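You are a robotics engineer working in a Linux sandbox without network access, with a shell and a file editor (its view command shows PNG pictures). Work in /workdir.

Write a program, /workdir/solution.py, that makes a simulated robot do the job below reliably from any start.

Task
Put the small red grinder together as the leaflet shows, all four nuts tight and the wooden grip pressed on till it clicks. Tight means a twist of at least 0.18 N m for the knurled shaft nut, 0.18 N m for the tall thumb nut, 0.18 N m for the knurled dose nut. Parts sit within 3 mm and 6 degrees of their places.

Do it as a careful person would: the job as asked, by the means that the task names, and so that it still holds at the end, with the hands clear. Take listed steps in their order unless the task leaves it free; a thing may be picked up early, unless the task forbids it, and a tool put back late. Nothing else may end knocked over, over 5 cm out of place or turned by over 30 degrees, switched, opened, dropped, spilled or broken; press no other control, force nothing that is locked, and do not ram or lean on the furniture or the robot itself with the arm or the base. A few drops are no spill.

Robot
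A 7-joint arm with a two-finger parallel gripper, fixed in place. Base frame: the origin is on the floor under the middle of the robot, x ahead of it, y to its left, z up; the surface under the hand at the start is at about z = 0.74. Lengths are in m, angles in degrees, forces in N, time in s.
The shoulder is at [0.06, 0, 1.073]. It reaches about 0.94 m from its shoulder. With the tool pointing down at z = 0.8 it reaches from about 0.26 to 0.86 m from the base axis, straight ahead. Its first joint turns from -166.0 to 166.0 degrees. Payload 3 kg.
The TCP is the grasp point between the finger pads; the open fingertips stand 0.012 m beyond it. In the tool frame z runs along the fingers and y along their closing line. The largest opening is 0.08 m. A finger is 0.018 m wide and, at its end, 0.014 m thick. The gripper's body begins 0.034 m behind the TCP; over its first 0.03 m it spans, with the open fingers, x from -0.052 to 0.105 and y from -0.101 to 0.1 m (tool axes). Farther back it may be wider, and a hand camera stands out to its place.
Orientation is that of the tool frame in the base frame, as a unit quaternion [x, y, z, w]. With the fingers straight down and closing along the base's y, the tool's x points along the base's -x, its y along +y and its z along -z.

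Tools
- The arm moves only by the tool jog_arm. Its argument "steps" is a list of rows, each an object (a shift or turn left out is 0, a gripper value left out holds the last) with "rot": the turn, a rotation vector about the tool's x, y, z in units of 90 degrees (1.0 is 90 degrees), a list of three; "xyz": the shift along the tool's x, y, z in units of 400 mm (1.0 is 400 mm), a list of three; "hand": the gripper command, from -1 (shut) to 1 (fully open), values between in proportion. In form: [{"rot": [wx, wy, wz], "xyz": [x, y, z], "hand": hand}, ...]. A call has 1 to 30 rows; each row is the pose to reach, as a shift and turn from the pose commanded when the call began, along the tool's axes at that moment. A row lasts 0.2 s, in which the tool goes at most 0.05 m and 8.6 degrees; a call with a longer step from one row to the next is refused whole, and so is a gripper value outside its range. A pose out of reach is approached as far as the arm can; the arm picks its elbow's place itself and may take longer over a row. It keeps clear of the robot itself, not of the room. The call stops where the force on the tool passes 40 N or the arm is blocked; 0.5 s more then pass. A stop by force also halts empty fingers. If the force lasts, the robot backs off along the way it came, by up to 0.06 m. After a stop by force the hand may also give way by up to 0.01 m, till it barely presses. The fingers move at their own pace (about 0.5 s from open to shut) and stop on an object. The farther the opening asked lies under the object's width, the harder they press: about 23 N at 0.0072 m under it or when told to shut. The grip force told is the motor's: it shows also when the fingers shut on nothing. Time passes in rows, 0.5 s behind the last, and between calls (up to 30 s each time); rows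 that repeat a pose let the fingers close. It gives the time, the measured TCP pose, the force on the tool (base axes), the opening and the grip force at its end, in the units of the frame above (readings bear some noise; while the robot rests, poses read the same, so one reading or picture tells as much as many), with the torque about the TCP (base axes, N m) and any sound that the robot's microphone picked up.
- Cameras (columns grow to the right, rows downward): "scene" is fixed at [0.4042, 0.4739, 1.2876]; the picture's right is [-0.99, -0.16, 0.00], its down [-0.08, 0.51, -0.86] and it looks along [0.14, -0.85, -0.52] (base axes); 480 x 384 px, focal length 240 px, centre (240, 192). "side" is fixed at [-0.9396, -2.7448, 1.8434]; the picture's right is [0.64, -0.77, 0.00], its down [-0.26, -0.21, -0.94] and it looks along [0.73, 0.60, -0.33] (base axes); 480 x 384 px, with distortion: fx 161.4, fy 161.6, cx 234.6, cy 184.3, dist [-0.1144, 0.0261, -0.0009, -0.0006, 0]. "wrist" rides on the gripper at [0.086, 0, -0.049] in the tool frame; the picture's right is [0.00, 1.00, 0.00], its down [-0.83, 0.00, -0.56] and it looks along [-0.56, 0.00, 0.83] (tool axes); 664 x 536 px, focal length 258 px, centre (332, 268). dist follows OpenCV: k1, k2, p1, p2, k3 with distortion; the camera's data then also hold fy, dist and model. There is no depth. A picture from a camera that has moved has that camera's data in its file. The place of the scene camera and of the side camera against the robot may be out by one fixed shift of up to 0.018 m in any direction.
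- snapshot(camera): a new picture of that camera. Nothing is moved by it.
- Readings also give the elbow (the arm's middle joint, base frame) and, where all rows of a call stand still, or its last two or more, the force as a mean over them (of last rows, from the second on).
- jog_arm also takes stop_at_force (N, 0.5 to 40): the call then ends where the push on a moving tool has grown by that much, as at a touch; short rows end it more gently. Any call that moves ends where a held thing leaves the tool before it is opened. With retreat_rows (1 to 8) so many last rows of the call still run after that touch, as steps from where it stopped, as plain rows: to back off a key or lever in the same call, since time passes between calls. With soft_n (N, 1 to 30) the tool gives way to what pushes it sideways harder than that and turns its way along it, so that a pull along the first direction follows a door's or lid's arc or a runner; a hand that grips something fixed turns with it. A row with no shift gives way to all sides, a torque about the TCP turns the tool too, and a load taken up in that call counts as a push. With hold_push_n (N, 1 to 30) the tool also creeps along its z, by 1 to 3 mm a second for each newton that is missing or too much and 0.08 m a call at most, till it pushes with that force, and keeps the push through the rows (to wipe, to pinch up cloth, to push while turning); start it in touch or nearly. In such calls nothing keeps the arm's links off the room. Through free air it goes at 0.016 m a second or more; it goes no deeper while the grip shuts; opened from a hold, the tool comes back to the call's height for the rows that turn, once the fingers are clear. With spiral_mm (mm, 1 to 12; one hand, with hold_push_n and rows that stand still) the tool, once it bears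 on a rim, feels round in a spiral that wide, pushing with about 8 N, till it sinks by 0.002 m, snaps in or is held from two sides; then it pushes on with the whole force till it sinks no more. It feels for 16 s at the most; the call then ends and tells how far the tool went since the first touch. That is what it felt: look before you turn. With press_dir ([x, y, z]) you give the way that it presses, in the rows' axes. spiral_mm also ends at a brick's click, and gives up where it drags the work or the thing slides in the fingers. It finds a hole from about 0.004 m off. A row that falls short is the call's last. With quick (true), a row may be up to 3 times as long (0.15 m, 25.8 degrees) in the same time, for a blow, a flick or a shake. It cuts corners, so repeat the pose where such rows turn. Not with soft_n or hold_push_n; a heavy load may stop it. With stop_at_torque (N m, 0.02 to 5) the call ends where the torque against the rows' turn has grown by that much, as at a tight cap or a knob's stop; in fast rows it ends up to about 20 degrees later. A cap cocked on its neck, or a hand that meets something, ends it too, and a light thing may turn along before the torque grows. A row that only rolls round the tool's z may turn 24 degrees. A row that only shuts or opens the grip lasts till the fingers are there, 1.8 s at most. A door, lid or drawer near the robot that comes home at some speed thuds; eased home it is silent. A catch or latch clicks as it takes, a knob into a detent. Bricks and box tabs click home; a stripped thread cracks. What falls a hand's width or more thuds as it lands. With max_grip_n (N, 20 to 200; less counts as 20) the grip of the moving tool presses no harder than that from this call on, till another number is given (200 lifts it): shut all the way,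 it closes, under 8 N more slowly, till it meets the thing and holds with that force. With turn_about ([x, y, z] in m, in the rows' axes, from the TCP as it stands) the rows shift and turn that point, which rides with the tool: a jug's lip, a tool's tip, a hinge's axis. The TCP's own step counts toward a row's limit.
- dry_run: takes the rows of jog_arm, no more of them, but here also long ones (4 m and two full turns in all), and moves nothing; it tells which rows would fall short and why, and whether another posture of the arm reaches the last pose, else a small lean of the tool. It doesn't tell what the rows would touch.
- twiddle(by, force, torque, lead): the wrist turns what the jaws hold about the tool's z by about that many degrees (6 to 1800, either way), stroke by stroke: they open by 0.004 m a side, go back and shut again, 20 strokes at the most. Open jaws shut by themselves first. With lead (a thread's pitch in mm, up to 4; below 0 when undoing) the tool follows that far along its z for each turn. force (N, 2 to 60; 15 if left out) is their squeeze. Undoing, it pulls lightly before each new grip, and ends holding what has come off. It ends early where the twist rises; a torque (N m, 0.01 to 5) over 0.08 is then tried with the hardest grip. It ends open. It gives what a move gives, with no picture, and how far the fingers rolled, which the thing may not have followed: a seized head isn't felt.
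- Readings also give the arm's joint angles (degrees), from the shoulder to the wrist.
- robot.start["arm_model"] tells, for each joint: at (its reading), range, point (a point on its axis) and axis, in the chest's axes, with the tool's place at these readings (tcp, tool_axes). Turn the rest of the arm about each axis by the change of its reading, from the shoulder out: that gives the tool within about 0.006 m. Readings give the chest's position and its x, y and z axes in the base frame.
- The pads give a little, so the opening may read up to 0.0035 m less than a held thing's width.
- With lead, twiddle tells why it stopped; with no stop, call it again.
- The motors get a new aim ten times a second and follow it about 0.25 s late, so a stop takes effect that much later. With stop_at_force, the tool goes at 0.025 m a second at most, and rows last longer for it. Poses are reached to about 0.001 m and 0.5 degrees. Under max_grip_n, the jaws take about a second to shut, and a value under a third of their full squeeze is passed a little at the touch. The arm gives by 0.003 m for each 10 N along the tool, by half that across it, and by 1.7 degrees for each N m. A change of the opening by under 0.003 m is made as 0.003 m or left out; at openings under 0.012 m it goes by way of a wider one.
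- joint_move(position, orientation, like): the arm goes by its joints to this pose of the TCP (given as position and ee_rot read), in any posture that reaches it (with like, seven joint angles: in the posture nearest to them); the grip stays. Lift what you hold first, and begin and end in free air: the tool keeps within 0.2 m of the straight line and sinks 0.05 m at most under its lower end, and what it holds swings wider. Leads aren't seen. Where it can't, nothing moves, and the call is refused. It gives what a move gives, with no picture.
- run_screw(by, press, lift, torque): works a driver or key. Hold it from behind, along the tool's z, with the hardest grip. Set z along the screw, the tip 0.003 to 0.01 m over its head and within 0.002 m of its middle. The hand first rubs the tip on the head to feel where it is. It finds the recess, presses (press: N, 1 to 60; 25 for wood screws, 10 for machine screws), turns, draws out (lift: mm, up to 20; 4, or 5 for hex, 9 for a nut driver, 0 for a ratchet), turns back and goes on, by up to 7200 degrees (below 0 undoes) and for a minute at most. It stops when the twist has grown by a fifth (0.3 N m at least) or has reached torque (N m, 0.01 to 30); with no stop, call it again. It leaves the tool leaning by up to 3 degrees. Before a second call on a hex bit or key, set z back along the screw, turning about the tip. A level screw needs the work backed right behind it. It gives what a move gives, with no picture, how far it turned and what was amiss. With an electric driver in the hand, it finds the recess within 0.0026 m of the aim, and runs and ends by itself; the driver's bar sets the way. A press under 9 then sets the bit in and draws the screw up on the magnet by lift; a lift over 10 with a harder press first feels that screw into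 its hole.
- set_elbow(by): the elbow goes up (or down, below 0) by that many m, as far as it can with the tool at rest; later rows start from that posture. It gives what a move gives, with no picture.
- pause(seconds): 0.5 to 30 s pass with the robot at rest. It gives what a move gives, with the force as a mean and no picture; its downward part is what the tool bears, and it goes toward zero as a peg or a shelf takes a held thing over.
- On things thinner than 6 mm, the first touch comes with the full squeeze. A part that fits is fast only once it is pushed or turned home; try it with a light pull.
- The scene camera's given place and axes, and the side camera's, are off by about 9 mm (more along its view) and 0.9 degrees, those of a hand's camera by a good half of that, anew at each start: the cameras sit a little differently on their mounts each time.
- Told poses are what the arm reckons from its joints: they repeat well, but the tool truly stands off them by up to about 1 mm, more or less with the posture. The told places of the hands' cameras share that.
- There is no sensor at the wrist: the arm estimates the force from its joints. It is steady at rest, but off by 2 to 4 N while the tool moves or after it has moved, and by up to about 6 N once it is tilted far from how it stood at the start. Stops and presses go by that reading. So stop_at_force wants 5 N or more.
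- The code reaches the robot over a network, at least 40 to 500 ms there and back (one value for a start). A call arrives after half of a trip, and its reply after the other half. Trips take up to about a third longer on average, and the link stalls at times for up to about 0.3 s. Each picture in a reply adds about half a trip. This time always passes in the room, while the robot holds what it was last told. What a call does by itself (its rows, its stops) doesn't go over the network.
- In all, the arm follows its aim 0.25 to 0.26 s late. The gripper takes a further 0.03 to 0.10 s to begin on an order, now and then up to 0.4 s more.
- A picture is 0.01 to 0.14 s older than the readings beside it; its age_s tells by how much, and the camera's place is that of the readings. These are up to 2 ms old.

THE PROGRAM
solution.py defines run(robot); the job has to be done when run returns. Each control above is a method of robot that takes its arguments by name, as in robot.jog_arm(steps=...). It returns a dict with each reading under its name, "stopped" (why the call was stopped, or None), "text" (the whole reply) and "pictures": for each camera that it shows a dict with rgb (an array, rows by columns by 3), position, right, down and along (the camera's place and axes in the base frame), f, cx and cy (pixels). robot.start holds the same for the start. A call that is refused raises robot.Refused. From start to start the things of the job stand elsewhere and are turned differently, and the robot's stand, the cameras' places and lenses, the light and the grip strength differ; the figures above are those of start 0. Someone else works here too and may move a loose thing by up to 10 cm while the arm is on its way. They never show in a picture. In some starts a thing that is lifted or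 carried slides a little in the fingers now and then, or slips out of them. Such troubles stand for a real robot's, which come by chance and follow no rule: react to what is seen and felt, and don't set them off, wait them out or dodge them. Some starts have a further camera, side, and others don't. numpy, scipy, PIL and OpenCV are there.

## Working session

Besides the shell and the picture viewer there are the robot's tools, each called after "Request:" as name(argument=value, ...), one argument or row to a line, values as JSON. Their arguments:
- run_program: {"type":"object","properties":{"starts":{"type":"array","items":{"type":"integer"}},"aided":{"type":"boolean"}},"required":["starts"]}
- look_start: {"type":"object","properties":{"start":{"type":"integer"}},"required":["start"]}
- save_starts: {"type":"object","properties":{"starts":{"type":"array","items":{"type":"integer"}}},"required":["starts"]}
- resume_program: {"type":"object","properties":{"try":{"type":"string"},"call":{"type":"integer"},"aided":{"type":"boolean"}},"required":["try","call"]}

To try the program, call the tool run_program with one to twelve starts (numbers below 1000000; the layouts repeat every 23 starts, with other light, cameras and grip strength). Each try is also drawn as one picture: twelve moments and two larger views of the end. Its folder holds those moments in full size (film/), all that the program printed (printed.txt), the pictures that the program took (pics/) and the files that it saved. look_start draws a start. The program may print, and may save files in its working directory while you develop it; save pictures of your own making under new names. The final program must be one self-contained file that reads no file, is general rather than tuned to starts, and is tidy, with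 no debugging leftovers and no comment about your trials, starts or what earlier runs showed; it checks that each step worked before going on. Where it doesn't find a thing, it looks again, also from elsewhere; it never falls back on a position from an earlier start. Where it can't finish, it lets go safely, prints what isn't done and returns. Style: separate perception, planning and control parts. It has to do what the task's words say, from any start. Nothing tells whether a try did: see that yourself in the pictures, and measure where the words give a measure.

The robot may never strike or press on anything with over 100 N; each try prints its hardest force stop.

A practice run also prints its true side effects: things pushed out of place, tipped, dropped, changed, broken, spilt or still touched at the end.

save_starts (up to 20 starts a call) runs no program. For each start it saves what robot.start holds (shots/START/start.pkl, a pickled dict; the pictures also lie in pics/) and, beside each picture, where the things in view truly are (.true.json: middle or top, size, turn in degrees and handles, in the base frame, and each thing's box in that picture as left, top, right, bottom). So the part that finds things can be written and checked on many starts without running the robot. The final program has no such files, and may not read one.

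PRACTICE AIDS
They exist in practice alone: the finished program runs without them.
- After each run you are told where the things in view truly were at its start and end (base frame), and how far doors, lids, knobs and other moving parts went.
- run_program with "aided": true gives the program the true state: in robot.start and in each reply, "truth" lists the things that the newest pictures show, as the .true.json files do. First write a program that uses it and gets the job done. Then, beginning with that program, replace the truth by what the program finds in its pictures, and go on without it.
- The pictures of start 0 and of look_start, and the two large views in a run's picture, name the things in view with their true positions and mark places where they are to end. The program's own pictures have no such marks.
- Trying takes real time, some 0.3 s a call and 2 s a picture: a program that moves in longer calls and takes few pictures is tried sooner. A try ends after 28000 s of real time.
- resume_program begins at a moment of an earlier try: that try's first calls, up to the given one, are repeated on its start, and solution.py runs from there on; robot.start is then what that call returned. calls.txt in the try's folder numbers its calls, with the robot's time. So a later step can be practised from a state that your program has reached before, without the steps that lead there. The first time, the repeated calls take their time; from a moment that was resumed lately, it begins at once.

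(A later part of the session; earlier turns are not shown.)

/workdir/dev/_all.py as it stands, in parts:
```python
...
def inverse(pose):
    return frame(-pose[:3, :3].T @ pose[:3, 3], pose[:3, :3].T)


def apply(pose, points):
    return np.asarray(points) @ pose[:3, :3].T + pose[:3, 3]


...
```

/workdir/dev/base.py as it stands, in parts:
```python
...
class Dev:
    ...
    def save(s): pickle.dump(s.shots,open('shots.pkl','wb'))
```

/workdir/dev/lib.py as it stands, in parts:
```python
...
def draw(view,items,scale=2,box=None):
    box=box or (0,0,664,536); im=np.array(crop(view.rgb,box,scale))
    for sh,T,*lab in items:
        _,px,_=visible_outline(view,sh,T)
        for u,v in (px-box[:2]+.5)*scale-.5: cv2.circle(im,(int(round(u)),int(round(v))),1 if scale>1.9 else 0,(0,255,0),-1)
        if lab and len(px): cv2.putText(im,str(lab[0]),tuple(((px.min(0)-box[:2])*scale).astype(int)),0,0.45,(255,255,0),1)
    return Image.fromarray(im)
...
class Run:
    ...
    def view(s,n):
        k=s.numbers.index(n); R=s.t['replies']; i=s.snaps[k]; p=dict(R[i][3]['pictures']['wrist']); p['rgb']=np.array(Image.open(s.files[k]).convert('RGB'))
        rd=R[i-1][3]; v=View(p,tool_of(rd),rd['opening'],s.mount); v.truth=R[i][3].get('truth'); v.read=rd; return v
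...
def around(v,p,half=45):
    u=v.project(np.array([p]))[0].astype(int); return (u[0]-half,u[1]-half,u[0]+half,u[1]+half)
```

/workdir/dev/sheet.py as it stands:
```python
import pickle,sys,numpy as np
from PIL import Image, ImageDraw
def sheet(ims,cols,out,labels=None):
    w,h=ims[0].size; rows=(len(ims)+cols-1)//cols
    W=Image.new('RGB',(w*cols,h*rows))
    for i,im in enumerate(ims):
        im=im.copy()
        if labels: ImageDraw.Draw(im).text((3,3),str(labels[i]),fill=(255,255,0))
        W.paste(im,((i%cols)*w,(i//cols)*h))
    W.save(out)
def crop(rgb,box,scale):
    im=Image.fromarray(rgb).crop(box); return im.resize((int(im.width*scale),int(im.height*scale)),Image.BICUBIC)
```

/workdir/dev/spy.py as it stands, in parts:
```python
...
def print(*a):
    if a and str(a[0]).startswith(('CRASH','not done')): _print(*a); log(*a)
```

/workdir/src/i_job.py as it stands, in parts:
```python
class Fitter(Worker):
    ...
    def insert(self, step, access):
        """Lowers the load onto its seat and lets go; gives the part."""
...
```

```bash
cd /workdir && cat dev/lib.py dev/spy.py dev/build.py dev/ed.py dev/lg.sh dev/sb.sh dev/truth.py dev/base.py
```

```text
import sys,glob,pickle,time,json,os
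sys.path[:0]=['dev']
_src=''.join(open(f).read() for f in sorted(glob.glob('src/*.py')))
open('dev/_all.py','w').write(_src)
from _all import *
from sheet import *
np.set_printoptions(precision=3,suppress=True,linewidth=160)
def tool_of(r): return frame(r['position'],Rotation.from_quat(r['ee_rot']).as_matrix())
def draw(view,items,scale=2,box=None):
    box=box or (0,0,664,536); im=np.array(crop(view.rgb,box,scale))
    for sh,T,*lab in items:
        _,px,_=visible_outline(view,sh,T)
        for u,v in (px-box[:2]+.5)*scale-.5: cv2.circle(im,(int(round(u)),int(round(v))),1 if scale>1.9 else 0,(0,255,0),-1)
        if lab and len(px): cv2.putText(im,str(lab[0]),tuple(((px.min(0)-box[:2])*scale).astype(int)),0,0.45,(255,255,0),1)
    return Image.fromarray(im)
def load(k,run='007'):
    d=pickle.load(open(f'runs/{run}_start{k}/shots.pkl','rb')); m=Mount(); vs=[]
    for p in d['shots']:
        v=View(p,tool_of(p['read']),p['read']['opening'],m); v.tag=p['tag']; v.truth=p.get('truth'); v.read=p['read']; vs.append(v)
    m.error=d['error']; return d,vs
class Run:
    def __init__(s,run):
        s.run=run; s.t=pickle.load(open(f'runs/{run}/trace.pkl','rb')); s.states=s.t['states']
        st=s.states[min(k for k in s.states if k!='end')] if len(s.states)>1 else s.states['end']
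        s.mount=Mount(); s.mount.samples,s.mount.told,s.mount.error=st['mount']; s.body=st['things'][0][1]
        R=s.t['replies']; s.snaps=[i for i,r in enumerate(R) if r[1]=='snapshot']; s.files=sorted(glob.glob(f'runs/{run}/pics/*_wrist.png'),key=lambda f:int(os.path.basename(f).split('_')[0]))[-len(s.snaps):]
        s.numbers=[R[i][0] for i in s.snaps]
    def view(s,n):
        k=s.numbers.index(n); R=s.t['replies']; i=s.snaps[k]; p=dict(R[i][3]['pictures']['wrist']); p['rgb']=np.array(Image.open(s.files[k]).convert('RGB'))
        rd=R[i-1][3]; v=View(p,tool_of(rd),rd['opening'],s.mount); v.truth=R[i][3].get('truth'); v.read=rd; return v
    def bench(s,step):
        S=s.states[step]; K={k.name:k for k in globals().values() if isinstance(k,Kind)}
        b=Bench(S['things'][0][1]); b.things+=[Thing(K[n],p,l) for n,p,l in S['things'][1:]]; b.fitted={s:b.things[i] for s,i in zip(STEPS,S['fitted'])}; b.missing=[K[n] for n in S['missing']]
        return b
    def chain(s): return Chain(s.t['first'])
def around(v,p,half=45):
    u=v.project(np.array([p]))[0].astype(int); return (u[0]-half,u[1]-half,u[0]+half,u[1]+half)
# ---- development harness (never part of the final file) ----
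import pickle,time,traceback,sys as _sys
np.set_printoptions(precision=1,suppress=True,linewidth=200)
LOG=[]; LOADS=[]; REPLIES=[]; STATES={}; F=None
def log(*a):
    LOG.append(' '.join(map(str,a)))
def B(p): return apply(inverse(F.bench.body.pose),p)*1000 if F.bench else np.array(p)*1000
def lean_of(T): return np.degrees(np.arccos(np.clip(abs(T[2,2]),0,1)))
_SKIP=('time','position','ee_rot','force','ft_torque','opening','grasp_force','joint angles','elbow','chest position','chest axes',"joints allow a turn about the tool's z of",'mean force','stops so far','truth')
class Spy:
    def __init__(s,r,n=0): s.r=r; s.start=r.start; s.Refused=r.Refused; s.n=n; s.truth=None
    def __getattr__(s,name):
        def f(**kw):
            s.n+=1
            try: rep=getattr(s.r,name)(**kw)
            except s.r.Refused as e: log(f'  #{s.n} {name} REFUSED {e}'); REPLIES.append((s.n,name,kw,str(e))); raise
            keep={k:v for k,v in rep.items() if k!='pictures'}
            keep['pictures']={c:{k:v for k,v in p.items() if k!='rgb'} for c,p in (rep.get('pictures') or {}).items()}
            REPLIES.append((s.n,name,kw,keep))
            if name=='snapshot':
                s.truth=rep.get('truth'); log(f'  #{s.n} snap')
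            elif name!='pause':
                T=frame(rep['position'],Rotation.from_quat(rep['ee_rot']).as_matrix())
                extra=[x[:150] for x in rep['text'].split('\n') if x.split(':')[0] not in _SKIP]
                args={k:(len(v) if k=='steps' else round(v,2) if isinstance(v,float) else v) for k,v in kw.items() if k not in ('press_dir','position','orientation','like')}
                hand=kw.get('steps',[{}])[0].get('hand')
                log(f"  #{s.n} {name[:4]}{list(args.values())}{'' if hand is None else ' h%.0f'%((hand+1)*40)} t{rep['time']:.0f} {B(T[:3,3])} l{lean_of(T):.0f} F{np.array(rep['force'])} o{rep['opening']*1000:.1f} g{rep['grasp_force']:.0f} q{np.round(rep['joint angles']).astype(int)}",*extra)
            return rep
        return f
def _wrap(owner,name,before=None,after=None):
    orig=owner[name] if isinstance(owner,dict) else getattr(owner,name)
    def f(*a,**k):
        note=before(*a,**k) if before else None
        t=time.process_time(); r=orig(*a,**k)
        if after: after(r,note,time.process_time()-t,*a,**k)
        return r
    if isinstance(owner,dict): owner[name]=f
    else: setattr(owner,name,f)
def _diff(a,b,R=np.eye(3)): return f"d{R.T@(b[:3,3]-a[:3,3])*1000} r{R.T@turn_vector(b@inverse(a))/DEG}"
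def _acc(a):
    T=a.thing.pose@a.grasp; return f"c{a.cost:.1f} lean{lean_of(T):.0f} w{a.width*1000:.0f} o{a.opening*1000:.0f}{'B' if a.open_way else ''}{'S' if a.held_way else ''} at{B(a.thing.middle)} q{np.degrees(a.joints).round().astype(int)}"
def _truth(kind,p):
    names={'spring':'coil spring','shaft nut':'knurled shaft nut','thumb nut':'tall thumb nut','sweeper':'doser sweeper','dose nut':'knurled dose nut','wooden grip':'wooden lever grip','small lid':'small doser lid','hopper':'amber hopper','large lid':'large hopper lid'}
    c=[t for t in F.arm.robot.truth or [] if t['name']==names.get(kind.name,kind.name)]
    if not c: return ''
    t=min(c,key=lambda t:np.linalg.norm(t['centre']-p))
    if np.linalg.norm(t['centre']-p)>0.06: return ''
    return f"TRUTH off{B(t['centre'])-B(p)} tilt{t.get('tilt')} yaw{t['yaw']-90-heading(F.bench.body.pose[:3,0])/DEG:.0f}"
_lk=[0]
_wrap(globals(),'likeness',None,lambda r,n,t,*a,**k:_lk.__setitem__(0,r))
_ms=[0]
_wrap(globals(),'mean_support',None,lambda r,n,t,*a,**k:_ms.append(r))
def _mid(L,v): return apply(v.tool@L.pose,L.shape.middle[2]*Z)
_wrap(Load,'__init__',None,lambda r,n,t,L,kind,pose,v:log(f" grip {kind.name} s{mean_support(L.shape,L.pose,[v.from_tool()]):.2f} n{len(L.imprint.edges[0])} o{v.opening*1000:.1f}",_diff(pose,L.pose),_truth(kind,_mid(L,v))) or LOADS.append((F.arm.robot.n,kind.name,pose,L.pose)))
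_wrap(Load,'track',lambda L,v:L.pose,lambda r,n,t,L,v:log(f" track s{r:.2f}",'SLID '+_diff(n,L.pose) if n is not L.pose else '',_truth(L.kind,_mid(L,v))))
def _trav(r,n,t,f,goal,joints):
    q=f.arm.joints; c=f.room.crowding(f.arm.chain.links(np.array([q,joints])))
    if c[0]>c[1]+1 or abs(q-joints).max()>45*DEG: log(' posture',np.degrees(q).round().astype(int),'planned',np.degrees(joints).round().astype(int),'crowding',c)
_wrap(Worker,'travel',None,_trav)
_wrap(Bench,'calibrate',None,lambda r,n,t,b,v:log(f" calib s{r:.2f} n{len(v)} body",b.body.pose[:3,3]*1000,heading(b.body.pose[:3,0])/DEG,'mount',v[0].mount.error[:3,3]*1000,turn_vector(v[0].mount.error)/DEG))
_wrap(Bench,'search',lambda b,*a:list(b.things),lambda r,n,t,b,v,least,about=None:log(f" search {least} {t:.0f}s found",[f"{x.kind.name}{B(x.middle).round().astype(int)}" for x in b.things if x not in n],'missing',[k.name for k in b.missing]))
_wrap(Bench,'confirm',lambda b,th,v:th.pose,lambda r,n,t,b,th,v:log(f" confirm {th.kind.name} {r} s{_lk[0]:.2f} n{len(v)}",_diff(n,th.pose),_truth(th.kind,apply(th.pose,th.shape.middle[2]*Z))) if r is not None and (len(v)>2 or not r or _lk[0]<.45 or apart(n,th.pose)[0]>3*MM) else None)
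_wrap(Bench,'sighted_body',None,lambda r,n,t,b,*a:log(" body",_diff(b.body.pose,r,r[:3,:3])) if apart(b.body.pose,r)[0]>1.2*MM else None)
_wrap(Bench,'inspect',lambda b,p,*a:(p.pose,len(_ms)),lambda r,n,t,b,p,v,rise:log(f" inspect {p.kind.name} s{max(_ms[n[1]:]):.2f}",_diff(n[0],p.pose,b.body.pose[:3,:3]),_truth(p.kind,apply(p.pose,p.shape.middle[2]*Z))))
_wrap(Planner,'transfer',None,lambda r,n,t,*a:log(f" plan {t:.0f}s",r[0] and f"{r[0].pick.thing.kind.name} {'direct' if r[1] else 'ASIDE'} {r[0].cost:.1f} [{_acc(r[0].pick)}] -> [{_acc(r[0].place)}]"))
def _pack(t): return t.kind.name,t.pose,t.loose
def _state():
    b=F.bench; return dict(n=F.arm.robot.n,things=[_pack(t) for t in b.things],fitted=[b.things.index(t) for t in b.fitted.values()],missing=[k.name for k in b.missing],aim=F.arm.aim,mount=(F.arm.mount.samples[-9:],F.arm.mount.told,F.arm.mount.error),first=FIRST)
def _step(f,step):
    i=STEPS.index(step); STATES[i]=_state(); log(f"== step {i} {step.kind.name} (call {F.arm.robot.n})"); _save()
    if i>=globals().get('STOP',99): raise SystemExit
_wrap(Fitter,'fit',_step)
_wrap(Fitter,'still_sits',lambda f,s:log('== step 19 recheck',s.kind.name))
_init=Setback.__init__
_sb=[0]
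def _setback(s,*a):
    log(' SETBACK',*a); _init(s,*a); _sb[0]+=1
    if _sb[0]>globals().get('MAXSB',12) or F.arm.robot.n>1700: log('ABORT'); raise SystemExit
Setback.__init__=_setback
def _save():
    open('log.txt','w').write('\n'.join(LOG)+'\n'); pickle.dump(dict(replies=REPLIES,states=STATES,first=FIRST,loads=LOADS),open('trace.pkl','wb'))
def _restore(F,S):
    K={k.name:k for k in globals().values() if isinstance(k,Kind)}
    b=F.bench=Bench(S['things'][0][1]); b.surveyed=True; b.things+=[Thing(K[n],p,l) for n,p,l in S['things'][1:]]; b.fitted={s:b.things[i] for s,i in zip(STEPS,S['fitted'])}; b.missing=[K[n] for n in S['missing']]
    F.arm.aim=S['aim']; F.arm.mount.samples,F.arm.mount.told,F.arm.mount.error=S['mount']
def run(robot):
    global F,FIRST
    S=globals().get('RESUME'); spy=Spy(robot,S['n'] if S else 0)
    FIRST=S['first'] if S else {k:v for k,v in robot.start.items() if k!='pictures'}
    try:
        if S:
            spy.start=dict(FIRST,pictures=robot.start.get('pictures') or {'wrist':dict(f=258,cx=332,cy=268,rgb=np.zeros((536,664,3)),right=X,down=Y,along=Z,position=Z)}); F=Fitter(spy); _restore(F,S); spy.pause(seconds=0.5); F.arm.reading=REPLIES[-1][3]
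            if 'experiment' in globals(): experiment(F)
            else:
                F.explore=lambda:True; F.fetch_early=lambda:True; fit0=F.fit; F.fit=lambda step:fit0(step) if STEPS.index(step)>=S['step'] else True
                [print('not done',s.kind.name) for s in F.assemble()[:1]]
        else:
            F=Fitter(spy); [print('not done',s.kind.name) for s in F.assemble()[:1]]
    except SystemExit: pass
    except Exception: log(traceback.format_exc()); print('CRASH',traceback.format_exc()[-200:])
    try: STATES['end']=_state()
    except Exception: pass
    log('hardest',[r[3].get('stops so far') for r in REPLIES if isinstance(r[3],dict) and 'stops so far' in r[3]][-1:]); _save()

_print=print
def print(*a):
    if a and str(a[0]).startswith(('CRASH','not done')): _print(*a); log(*a)
"""build.py [spy] [stop=N] [resume=RUN:STEP] [extra.py]"""
import sys,glob,pickle,base64
src=''.join(open(f).read() for f in sorted(glob.glob('src/*.py')))
for a in sys.argv[1:]:
    if a=='spy': src+='\n\n'+open('dev/spy.py').read()
    elif a.startswith('stop='): src+=f'\nSTOP={a[5:]}\n'
    elif a.startswith('resume='):
        run,step=a[7:].split(':'); S=pickle.load(open(f'runs/{run}/trace.pkl','rb'))['states'][step if step=='end' else int(step)]; S['step']=99 if step=='end' else int(step)
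        src+=f'\nimport base64\nRESUME=pickle.loads(base64.b64decode({base64.b64encode(pickle.dumps(S))!r}))\n'; print('resume call',S['n'])
    else: src+='\n\n'+open(a).read()
compile(src,'solution.py','exec')
open('solution.py','w').write(src); print(len(src.splitlines()),'lines')
def sub(f,a,b):
    f='/workdir/'+(f if '/' in f else 'src/'+f+'.py'); s=open(f).read(); assert s.count(a)==1,(f,a[:60],s.count(a)); open(f,'w').write(s.replace(a,b))
def cut(f,a,z,b):
    """replace from a up to (not including) z; z=None: to the end"""
    f='/workdir/'+(f if '/' in f else 'src/'+f+'.py'); s=open(f).read(); assert s.count(a)==1,(f,a[:60],s.count(a)); i=s.index(a); j=len(s) if z is None else s.index(z,i+1); open(f,'w').write(s[:i]+b+s[j:])
#!/bin/bash
# lg.sh RUN [from [to [v]]]
f=/workdir/runs/$1/log.txt; a=${2:--1}; b=${3:-99}
awk -v a=$a -v b=$b -v v="$4" 'BEGIN{s=-1} /^== step/{s=$3} s>=a && s<=b { if (v=="v" || $0 !~ /^  #/ || $0 ~ /stopped|REFUSED|twid|sound|spiral|click/) print }' $f | grep -v ' snap$' | sed -e 's/  */ /g' -e 's/\[ /[/g' -e 's/ \]/]/g' -e 's/: the force on the tool changed by as much.*/ (force)/' -e 's/jog_//' | cut -c1-${W:-260}
#!/bin/bash
for d in /workdir/runs/$1_start*; do echo "--- $(basename $d)"; awk '/^== step/{s=$3" "$4" "$5} /SETBACK|ABORT|CRASH|Error|not done/{k=s":"$0; if(k!=p){if(n>1)print "     x"n; print "  "k; n=0} n++; p=k} /SLID/{ if ($0 ~ /d\[ *-?[2-9]| [2-9]\.[0-9]*\] r/) print "  "s":"$0} END{if(n>1)print "     x"n}' $d/log.txt | sed 's/  */ /g; s/(call//' | cut -c1-170; done
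from lib import *
def truths(vs):
    out=[]
    for v in vs:
        for t in v.truth or []:
            if t['name'] in KN and not any(o['name']==t['name'] and np.linalg.norm(np.subtract(o['centre'],t['centre']))<0.012 for o in out): out.append(t)
    return out
KN={'burr carrier':CARRIER,'burr ring':RING,'coil spring':SPRING,'burr housing':HOUSING,'amber hopper':HOPPER,'finger guard':GUARD,'large hopper lid':LARGE_LID,'doser star':STAR,'dose plate':PLATE,'doser sweeper':SWEEPER,'doser glass':GLASS,'small doser lid':SMALL_LID,'grounds tray':TRAY,'knurled shaft nut':SHAFT_NUT,'tall thumb nut':THUMB_NUT,'knurled dose nut':DOSE_NUT,'wooden lever grip':GRIP}
def tpose(t):
    K=KN[t['name']]; R=turn(Z*(t['yaw']+(90 if K is GLASS else -90))*DEG)
    return K,frame(np.array(t['centre'])-R@K.shape.middle,R)
import numpy as np, pickle, time
from scipy.spatial.transform import Rotation as Rot
CAM_P=np.array([0.0869,0.0003,-0.0483])
_a=np.arcsin(0.5625)
CAM_R=np.array([[0,1,0],[-np.cos(_a),0,-np.sin(_a)],[-np.sin(_a),0,np.cos(_a)]]).T
def look(cam,target,az):
    """camera at cam looking at target; picture's down points toward azimuth az"""
    cam=np.array(cam,float)
    z=np.array(target,float)-cam; z/=np.linalg.norm(z)
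    y=np.array([np.cos(az),np.sin(az),0.]); x=np.cross(y,z); x/=np.linalg.norm(x); y=np.cross(z,x)
    R=np.c_[x,y,z]@CAM_R.T
    return cam-R@CAM_P,R
def down(az,tilt=0):
    """tool down, -x toward az; tilt>0 leans fingers toward az"""
    R=Rot.from_euler('z',az).as_matrix()@Rot.from_euler('y',-tilt).as_matrix()@np.diag([-1.,1,-1])
    return R
class Dev:
    def __init__(s,robot):
        s.r=robot; s.last=robot.start; s.shots=[]
    def jm(s,p,R,like=None):
        kw={} if like is None else {'like':list(map(float,like))}
        s.last=s.r.joint_move(position=[float(v) for v in p],orientation=Rot.from_matrix(R).as_quat().tolist(),**kw)
        return s.last
    def snap(s,tag=''):
        r=s.r.snapshot(camera='wrist'); p=dict(r['pictures']['wrist']); p['tag']=tag
        p['read']={k:v for k,v in s.last.items() if k not in('pictures','arm_model')}; p['truth']=r.get('truth')
        s.shots.append(p); return p
    def save(s): pickle.dump(s.shots,open('shots.pkl','wb'))
```

```bash
cd /workdir && for k in 23 25 27 28 29 30 31 32 33 34; do grep -h "calib" runs/015_start$k/log.txt | cut -c1-200; done; for k in 0 1 2 3 4 5 6 7; do grep -h "calib" runs/014_start$k/log.txt | cut -c1-200; done; W=200 dev/lg.sh 015_start25 -1 -1 v | head -40
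```

```text
 calib s0.32 n5 body [ 522.2 -285.1  740. ] 134.14851961753075 mount [-0.7  4.7 -3.8] [-0.3 -0.8  0.6]
 calib s0.46 n5 body [ 527.2 -286.6  740. ] 136.95928024656106 mount [-4.3  7.4 -2.1] [-0.1  0.1 -1.2]
 calib s0.66 n5 body [ 526.7 -286.6  740. ] 134.93887698021172 mount [-3.3  4.4 -0.6] [-0.8 -0.5 -0.3]
 calib s0.40 n5 body [355.  455.2 740. ] -136.08173235342213 mount [ 2.8 19.2 13.7] [ 3.1 -0.8 -0.6]
 calib s0.52 n5 body [356.7 453.3 740. ] -135.7518655297807 mount [ 0.9  5.9 15.8] [ 0.5 -0.5  0.4]
 calib s0.71 n5 body [427.7 457.  740. ] -134.69450462708167 mount [ 3.3 -2.1 -4.3] [ 0.1  0.5 -0.3]
 calib s0.65 n5 body [428.3 455.2 740. ] -135.42931926412075 mount [-0.5  0.1  9.2] [ 0.2  0.2 -0.1]
 calib s0.68 n5 body [725.2  20.3 740. ] -179.48670828180383 mount [-2.5  5.9 -9.9] [ 0.4  0.1 -0.3]
 calib s0.70 n5 body [625.9 120.  740. ] -179.97053112243177 mount [ 0.9  5.9 -6.5] [-0.1 -0.1 -0.3]
 calib s0.70 n5 body [426.6 456.8 740. ] -134.30555507147463 mount [-0.5 -0.1  0.9] [ 0.1  0.1 -0.7]
 calib s0.66 n5 body [475.3 269.7 740. ] 179.38767295580385 mount [-2.5  3.2  8.7] [ 0.5 -0.   0.3]
 calib s0.64 n5 body [569.6 384.4 740. ] -135.6903081624319 mount [ 3.5  2.7 -6. ] [ 0.1 -0.6  0.1]
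 calib s0.71 n5 body [427.6 455.5 740. ] -134.98924108296356 mount [-1.3 -1.9 -7. ] [0.5 0.1 0.5]
 calib s0.71 n5 body [ 526.5 -286.6  740. ] 134.81543892127522 mount [ 1.9  0.3 -1.8] [-0.1  0.2 -0.1]
 calib s0.67 n5 body [499.2 456.  740. ] -135.9583767393446 mount [  4.5  -1.5 -12.6] [ 0.  -0.3  0. ]
 calib s0.68 n5 body [357.5 455.3 740. ] -135.3805728448062 mount [ 1.5  1.3 -1.1] [ 0.  -0.1  0.4]
 calib s0.70 n5 body [624.9 169.8 740. ] -179.89638574827438 mount [-3.9  1.1  3.7] [-0.1  0.  -0. ]
 calib s0.66 n5 body [429.  454.9 740. ] -135.03344963939625 mount [-3.4  3.4 -4.3] [ 0.2  0.3 -0.6]
 calib s0.70 n5 body [428.4 455.6 740. ] -135.4250289444176 mount [2.1 1.4 1.5] [-0.2 -0.   0.3]
 calib s0.68 n5 body [725.   19.6 740. ] 179.81190635052874 mount [-3.1  3.5 -9.3] [ 0.  -0.6  0.3]
 calib s0.69 n5 body [625.2 119.6 740. ] 179.68268237793924 mount [-2.4  0.  -8. ] [-0.4 -0.1 -0.5]
 #1 [5] t2 [63.2 -16.6 307.1] l0 F[-1.1 -1.8 0.6] o79.9 g0 q[68 -10 -7 132 -1 58 62]
 #4 [18] t8 [50.5 24.9 307.5] l0 F[-2.5 -1. 0.6] o79.9 g0 q[76 -10 -19 132 -4 58 -60]
 #7 [18] t13 [21.4 -6.8 307.3] l0 F[0.1 -1.8 2.] o79.9 g0 q[81 -4 -21 126 -2 58 -180]
 #10 [10] t17 [-30.8 71.6 308.1] l24 F[-2.3 -0.2 0.1] o79.9 g0 q[75 15 -34 103 23 85 -146]
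 #13 [15] t22 [84.4 28.7 298.7] l12 F[-0.5 -1. 0.7] o79.9 g0 q[75 -21 -19 147 -4 42 -21]
 calib s0.40 n5 body [355. 455.2 740.] -136.08173235342213 mount [2.8 19.2 13.7] [3.1 -0.8 -0.6]
 SETBACK the grinder does not show clearly
 #16 [5] t26 [218.7 453.8 1124.3] l0 F[-1.1 1.2 0.3] o79.9 g0 q[82 -14 -11 126 -3 68 -27]
 #19 [5] t29 [59.1 21.4 307.5] l0 F[-0.9 0.2 1.9] o79.9 g0 q[77 -13 -21 134 -6 58 -41]
 #22 [18] t34 [19.7 1.1 307.4] l0 F[-0.9 -1. 0.1] o79.9 g0 q[88 -6 -31 127 -4 58 -161]
 #25 [30] t42 [50.7 -19.7 308.2] l0 F[1.6 -2.9 0.7] o79.9 g0 q[76 -10 -16 131 -3 58 48]
 #26 [5] t44 [55.5 -22.3 307.2] l0 F[-1.2 -1.7 0.1] o79.9 g0 q[72 -10 -12 132 -2 58 82]
 #29 [6] t47 [90.5 -20.6 299.3] l12 F[0.9 -1.6 -0.2] o79.9 g0 q[76 -20 -13 145 -18 47 55]
 #32 [18] t53 [40.1 48.5 299.6] l12 F[-2.4 -1.3 1.8] o79.9 g0 q[97 -14 -47 132 2 57 -91]
 posture [97 -14 -47 132 2 57 -91] planned [48 -9 -1 132 14 58 -100] crowding [0. 0.]
 calib s0.52 n5 body [356.7 453.3 740.] -135.7518655297807 mount [0.9 5.9 15.8] [0.5 -0.5 0.4]
 #35 [14] t58 [145.9 -379.7 303.6] l12 F[-1.4 -2. 0.7] o79.9 g0 q[120 20 -23 97 -3 70 -62]
 #38 [7] t62 [171.2 -145.9 304.8] l12 F[-1.3 0.6 0.9] o79.9 g0 q[114 -14 -29 135 -18 66 -46]
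 #41 [7] t65 [187.7 12.6 315.2] l24 F[-2. -0.2 1.] o79.9 g0 q[100 -23 -30 140 -21 84 -19]
 #42 set_[0.01] t66 [187.9 12.3 314.9] l24 F[-1.6 -1. 0.1] o79.9 g0 q[98 -22 -28 140 -20 83 -20]
 #45 [7] t69 [194.3 229.1 314.2] l24 F[-0.2 -0.3 -0.2] o79.9 g0 q[78 -27 -42 139 -24 86 -11]
 #46 set_[0.02] t70 [194.6 228.8 314.4] l24 F[0.4 -1.9 -1.2] o79.9 g0 q[61 -22 -27 140 -18 84 -17]
 #49 [7] t74 [258.9 444.6 305.4] l11 F[0.3 2.4 0.6] o79.9 g0 q[46 -21 -46 137 -23 70 -27]
 #50 set_[0.01] t75 [258.3 444.6 305.6] l11 F[0.5 0.4 1.4] o79.9 g0 q[33 -18 -34 137 -18 68 -31]
 #53 [8] t78 [24.6 441.5 303.9] l12 F[-0.2 -2. 0.5] o79.9 g0 q[37 16 -25 102 -2 72 -48]
 #56 [7] t82 [13.5 225.3 305.1] l12 F[-0.4 -2.2 -0.5] o79.9 g0 q[48 2 -13 118 -8 68 -42]
 #59 [6] t85 [-86.4 45.8 305.5] l12 F[-0.9 -0.5 -0.1] o79.9 g0 q[60 20 -8 94 -3 77 -28]
 #62 [6] t88 [-5.8 -114.9 305.5] l12 F[-0.5 -1. -0.3] o79.9 g0 q[68 13 2 104 -6 74 -29]
 #65 [7] t91 [-31. -343.1 305.3] l12 F[-0.9 -1.1 0.5] o79.9 g0 q[82 45 6 53 -11 92 -33]
 search 0.5 13s found ['grounds tray[222 208 8]', 'large lid[-87 185 14]', 'hopper[-94 -130 49]', 'doser glass[-65 340 39]', 'small lid[89 478 15]', 'burr housing[-20 -433 26]', 'rack[212 -268 10]', '
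 search 0.3 3s found ['burr carrier[-142 13 7]', 'doser star[55 133 10]', 'wooden grip[104 -336 14]'] missing []
```

```bash
cd /workdir && W=220 dev/lg.sh 015_start30 8 8 v | head -40; echo; W=220 dev/lg.sh 015_start34 5 5 v | head -40
```

```text
== step 8 doser star (call 357)
 #358 [10] t1199 [91.8 149.7 217.3] l12 F[-1.4 0.7 -3.3] o37.1 g0 q[-4 0 4 136 -14 51 -51]
 #359 [3] t1200 [91.9 149.6 136.9] l13 F[0.2 -1. -0.8] o37.1 g0 q[-4 10 3 138 -18 40 -46]
 #362 [27] t1208 [86.6 129.4 197.2] l12 F[-0.3 0.5 -3.6] o37.1 g0 q[-4 0 1 141 20 39 82]
 #363 [2] t1209 [87. 128. 137.] l12 F[-0.4 -1.7 -1.5] o37.1 g0 q[-4 8 2 142 24 30 77]
 plan 0s doser star direct 5.0 [c1.1 lean30 w22 o35 at[87.9 139.8 10.8] q[-14 31 6 124 24 49 26]] -> [c2.8 lean30 w22 o35 at[112. -0. 110.] q[24 9 -4 142 -54 36 -53]]
 #366 [1] h35 t1213 [87.4 128.1 136.9] l12 F[-0.7 -1.8 -2.] o33.9 g0 q[-4 8 2 142 24 30 76]
 #367 [12] t1216 [86.6 141. 200.] l30 F[-0.6 0.6 -3.] o33.9 g0 q[-9 11 0 124 22 69 32]
 #368 [28, 8] t1223 [87.3 141.4 60.7] l30 F[0.7 -0.4 0.2] o33.9 g0 q[-9 27 1 124 26 54 25]
 confirm doser star True s0.79 n3 d[0. 0.1 0.3] r[-0.2 0.1 -0.] TRUTH off[0.8 -0.2 -0.7] tilt0 yaw5
 #371 [1] t1226 [87. 141.5 53.] l30 F[1.8 -0.5 0.] o33.9 g0 q[-9 28 0 124 26 53 25]
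 #372 [8, 6.0] t1228 [87.3 141.7 29.8] l30 F[1.2 -0.1 -1.] o33.9 g0 q[-9 31 1 123 27 50 24]
 #373 [1] h0 t1229 [87.2 141.4 29.8] l29 F[1. -0.5 1.3] o19.2 g28 q[-9 31 1 123 27 50 24]
 grip doser star s0.73 n635 o19.2 d[1.1 -0.4 1.3] r[4. 0. -7.] TRUTH off[0.6 -0.1 -0.1] tilt0 yaw14
 #376 [7, 12] t1233 [87.5 141.1 54.3] l30 F[0.2 0. -4.2] o19.2 g28 q[-9 28 0 124 26 53 26]
 #377 [30, 12] t1240 [87.6 141. 200.1] l30 F[-0.7 -0.3 -3.3] o19.2 g28 q[-8 10 -1 124 22 69 33]
 #378 [7, 12] t1242 [88.2 140.9 234.4] l30 F[-0.2 -0.1 -2.1] o19.2 g28 q[-9 7 -1 123 21 73 34]
 #379 [28] t1248 [113.6 -2.9 234.6] l30 F[-1.1 -1.1 -3.4] o19.2 g28 q[9 -4 15 140 -38 52 -62]
 #380 [2] t1250 [113. -3.2 199.2] l30 F[-0.8 -1.4 -1.9] o19.2 g28 q[8 0 15 140 -42 48 -58]
 track s0.72 TRUTH off[0.9 1. -0.2] tilt0 yaw180
 #383 [30] t1254 [129.5 -18.8 227.7] l16 F[-0.4 -1.2 -3.4] o0.0 g22 q[8 -6 14 142 -20 47 -32] stopped in row 11: the held thing left the tool; the commanded pose is now the measured one
 SETBACK the doser star has slipped
 #384 [8] t1257 [170.1 -6.2 213.9] l12 F[0. -0.8 -1.1] o0.0 g22 q[6 -6 12 142 1 56 -3]
 #387 [26] t1265 [23.9 -61.6 250.9] l0 F[-1.3 -0.4 -3.3] o0.0 g22 q[5 9 14 120 -3 51 -179]
 #390 [15] t1270 [105.7 129.7 211.3] l24 F[1.1 0.2 -0.7] o0.0 g21 q[-9 0 1 138 28 54 -127]
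 #391 [2] t1272 [105.5 129.2 150.9] l24 F[1.9 -0.6 -1.1] o0.0 g21 q[-8 7 1 139 32 46 -132]
 search 0.5 0s found [] missing ['doser star']
 #394 [22] t1279 [147.5 -425. 230.3] l13 F[-1. -1.3 -3.6] o0.0 g22 q[40 32 19 90 -25 64 -71]
 #395 [1] t1280 [148.1 -424.5 209.5] l12 F[-1.8 0. -2.9] o0.0 g22 q[40 33 19 91 -26 61 -71]
 #398 [9] t1284 [185.8 -184.7 209.5] l12 F[-0.3 -0.8 -3.5] o0.0 g21 q[30 4 11 131 -10 55 -33]
 #401 [6] t1288 [177.4 -1.2 214.2] l24 F[-0.9 0. -2.4] o0.0 g22 q[20 -3 3 139 -16 65 -28]
 #404 [7] t1292 [178.4 226. 213.2] l24 F[-1.4 -0.3 -1.2] o0.0 g22 q[3 -3 -14 138 -13 67 -22]
 #407 [7] t1296 [220.6 451.4 209.9] l12 F[-0.6 -0.5 -2.6] o0.0 g22 q[-13 3 -28 133 -8 54 -36]
 #410 [7] t1301 [-12.2 436.1 208.4] l12 F[-2.9 -1.5 -3.] o0.0 g22 q[-10 33 -20 91 2 66 -49]
 #413 [7] t1305 [-18.6 208.2 209.] l12 F[0.4 -1.6 -1.3] o0.0 g22 q[5 20 -12 109 -5 60 -44]
 #416 [6] t1308 [-119.6 26.9 208.2] l12 F[-1.5 -0.3 -3.6] o0.0 g22 q[15 39 -8 78 -2 74 -31]
 #419 [23] t1316 [-127.2 -208.7 196.2] l0 F[-0.9 -1.2 -2.3] o0.0 g22 q[11 51 24 64 -20 68 -166]
 #422 [15] t1322 [-65.7 -339.5 196.5] l1 F[0.7 -1.6 -2.6] o0.0 g22 q[31 55 10 54 -8 72 -60]
 search 0.5 1s found [] missing ['doser star']
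 search 0.3 1s found [] missing ['doser star']

== step 5 burr housing (call 218)
 #219 [14] t521 [90.2 -489.5 180.5] l1 F[1.1 -1.5 0.6] o26.7 g0 q[95 43 -2 77 1 60 12]
 #222 [18] t526 [10.4 -494.6 178.6] l1 F[0.4 -1.6 0.] o26.7 g0 q[82 63 18 43 -16 75 -107]
 plan 0s burr housing direct 0.0 [c0.0 lean0 w54 o67 at[52.1 -516.6 25.2] q[92 68 0 52 0 60 -75]] -> [c0.0 lean0 w54 o67 at[0. -0. 172.] q[51 16 0 119 0 45 -24]]
 #225 [1] h67 t529 [10.4 -494.6 178.9] l0 F[0.3 -1.7 0.] o66.6 g0 q[82 63 18 44 -16 75 -106]
 #226 [5] t530 [51.9 -516.5 128.2] l0 F[0.6 -1.1 1.5] o66.6 g0 q[87 60 10 55 -10 66 -72]
 #227 [9, 8] t533 [52. -516.8 86.8] l0 F[1.4 0.2 1.1] o66.6 g0 q[87 64 10 55 -10 62 -72]
 confirm burr housing True s0.92 n3 d[-0.2 -0. -0.2] r[-0. 0.1 0.] TRUTH off[0.5 -0.4 -0.2] tilt0 yaw93
 #230 [1] t535 [52. -517. 79.6] l0 F[1.7 -0.6 0.3] o66.6 g0 q[87 64 10 54 -10 62 -72]
 #231 [11, 6.0] t538 [52. -516.8 47.7] l0 F[2.3 -1. 1.4] o66.6 g0 q[87 68 10 52 -11 60 -72]
 #232 [1] h0 t539 [52.3 -516.3 48.] l0 F[2.4 -2.1 2.3] o53.8 g31 q[87 68 10 53 -11 60 -71]
 grip burr housing s0.71 n749 o53.8 d[0.4 -0.2 0.1] r[0.1 0.2 -0.1] TRUTH off[-0.6 -0.1 -0.1] tilt0 yaw93
 #235 [7, 12] t542 [51.9 -516.5 72.5] l0 F[0.6 -0.9 -2.1] o53.8 g31 q[86 65 11 54 -11 61 -71]
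 #236 [24] t546 [-12.6 -402.6 283.7] l0 F[0.1 -1.5 0.] o0.0 g23 q[79 43 7 62 -5 75 -61] heard: thud stopped in row 12: the held thing left the tool; the commanded pose is now the measured one
 SETBACK the burr housing has slipped
 #237 [4] t547 [-17.8 -331.4 206.2] l1 F[0.6 -0.3 1.6] o0.0 g22 q[74 37 6 84 -4 58 -60]
 #240 [18] t553 [55.1 -439.1 205.9] l1 F[2.9 -0.5 0.1] o0.0 g23 q[98 40 -12 79 8 62 64]
 #243 [30] t560 [-37.1 -416.3 216.] l11 F[0.3 -1.9 -0.7] o0.0 g23 q[71 46 19 72 -21 55 -134]
 #244 [2] t561 [-43.8 -414.3 217.3] l12 F[1.7 0. 0.2] o0.0 g22 q[69 46 21 71 -23 55 -146]
 search 0.5 0s found [] missing ['burr housing']
 #247 [6] t565 [147.5 -445.7 213.] l12 F[0.4 -0.5 0.4] o0.0 g22 q[78 26 20 103 -25 48 -108]
 #250 [8] t568 [158.1 -200.6 212.7] l12 F[-0.1 -0.5 0.9] o0.0 g22 q[66 1 13 138 -18 40 -87]
 #253 [15] t573 [207.2 17.6 212.2] l12 F[1.7 0.8 1.4] o0.0 g22 q[54 -13 0 151 -6 53 -22]
 #256 [6] t576 [212.1 221.7 212.6] l11 F[0.2 -0.8 2.4] o0.0 g23 q[36 -9 -13 146 -7 54 -12]
 #259 [7] t580 [212.2 445.8 212.7] l12 F[0.5 -0.2 1.7] o0.0 g22 q[23 12 -22 122 -4 56 -37]
 #262 [12] t584 [-29.6 492.4 201.4] l1 F[-1.2 -1.2 1.2] o0.0 g22 q[12 44 -3 73 3 63 -112]
 #265 [9] t588 [-40.8 211.1 211.1] l12 F[2. -1.3 0.6] o0.0 g23 q[39 24 -6 105 -12 53 -79]
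 #268 [6] t591 [-130.2 26.3 211.5] l12 F[0.2 -1.3 0.6] o0.0 g22 q[53 41 -4 75 -7 72 -48]
 #271 [15] t595 [-29. -204.1 212.6] l12 F[1.6 -1.3 -0.4] o0.0 g23 q[74 30 -10 93 17 64 57]
 #274 [7] t599 [24.7 -427.9 201.] l1 F[0.3 -1.1 1.6] o0.0 g23 q[88 43 -2 74 1 63 46]
 search 0.5 1s found [] missing ['burr housing']
 search 0.3 0s found [] missing ['burr housing']
 #277 [9] t603 [246.6 -357.2 181.3] l13 F[0.8 -1.1 -1.2] o0.0 g23 q[85 8 11 138 -3 22 -2]
 #280 [9] t607 [133. -121.4 181.9] l12 F[0.5 -0.8 -0.7] o0.0 g22 q[57 4 8 139 19 40 -110]
 #283 [10] t611 [133.6 104.7 201.] l12 F[0. -1.3 1.3] o0.0 g23 q[41 -2 -5 141 14 48 -134]
 #284 [1] t612 [132.7 103.9 181.8] l12 F[1.2 -0.7 1.] o0.0 g22 q[41 1 -4 141 15 45 -135]
 #287 [8] t615 [211.6 335.5 180.7] l13 F[-0.2 -1.4 0.8] o0.0 g22 q[24 2 -18 141 18 44 -128]
 #290 [9] t619 [290.6 478.1 181.8] l12 F[-0.7 -0.2 -0.2] o0.0 g23 q[15 6 -27 137 25 35 -92]
 #293 [10] t622 [-29.1 492. 201.8] l1 F[0.4 0.2 -0.2] o0.0 g22 q[19 44 -13 73 11 64 -116]
 #296 [6] t626 [-58.9 293.2 181.7] l12 F[0.1 -1.8 -0.6] o0.0 g22 q[26 35 -4 90 15 61 -126]
```

```bash
cd /workdir && cat > /tmp/a.py <<'E'
import sys; sys.path.insert(0,'dev')
from lib import *
r=Run('015_start30'); print(r.numbers[r.numbers.index(386)-2:][:8])
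ims=[]
for n in (382,386,389,393):
    v=r.view(n); p=apply(r.body,np.array([0.125,-0.01,0.12])); ims.append(draw(v,[],3,around(v,p,90)))
r=Run('015_start34')
for n in (234,239,242,246):
    v=r.view(n); ims.append(draw(v,[],1,(62,0,602,536)).resize((540,540)))
    print(n,[(t['name'],np.round(apply(inverse(r.body),t['centre'])*1000),t.get('tilt'),t['yaw']) for t in v.truth if t['name'] in('burr housing','finger guard')])
W=Image.new('RGB',(540*4,1080))
for i,im in enumerate(ims): W.paste(im,(540*(i%4),540*(i//4)))
W.save('v/a.png')
E
python3 /tmp/a.py
```

```text
[375, 382, 386, 389, 393, 397, 400, 403]
234 [('burr housing', array([  52., -516.,   25.]), 0, 48.0), ('finger guard', array([-133., -357.,   38.]), 0, 93.0)]
239 [('burr housing', array([-105., -313.,   36.]), 90, -173.0), ('finger guard', array([-230., -269.,   39.]), 33, 125.0)]
242 [('burr housing', array([-105., -313.,   36.]), 90, -173.0), ('finger guard', array([-230., -269.,   39.]), 33, 125.0)]
246 [('burr housing', array([-105., -313.,   36.]), 90, -173.0), ('finger guard', array([-230., -269.,   39.]), 33, 125.0)]
```

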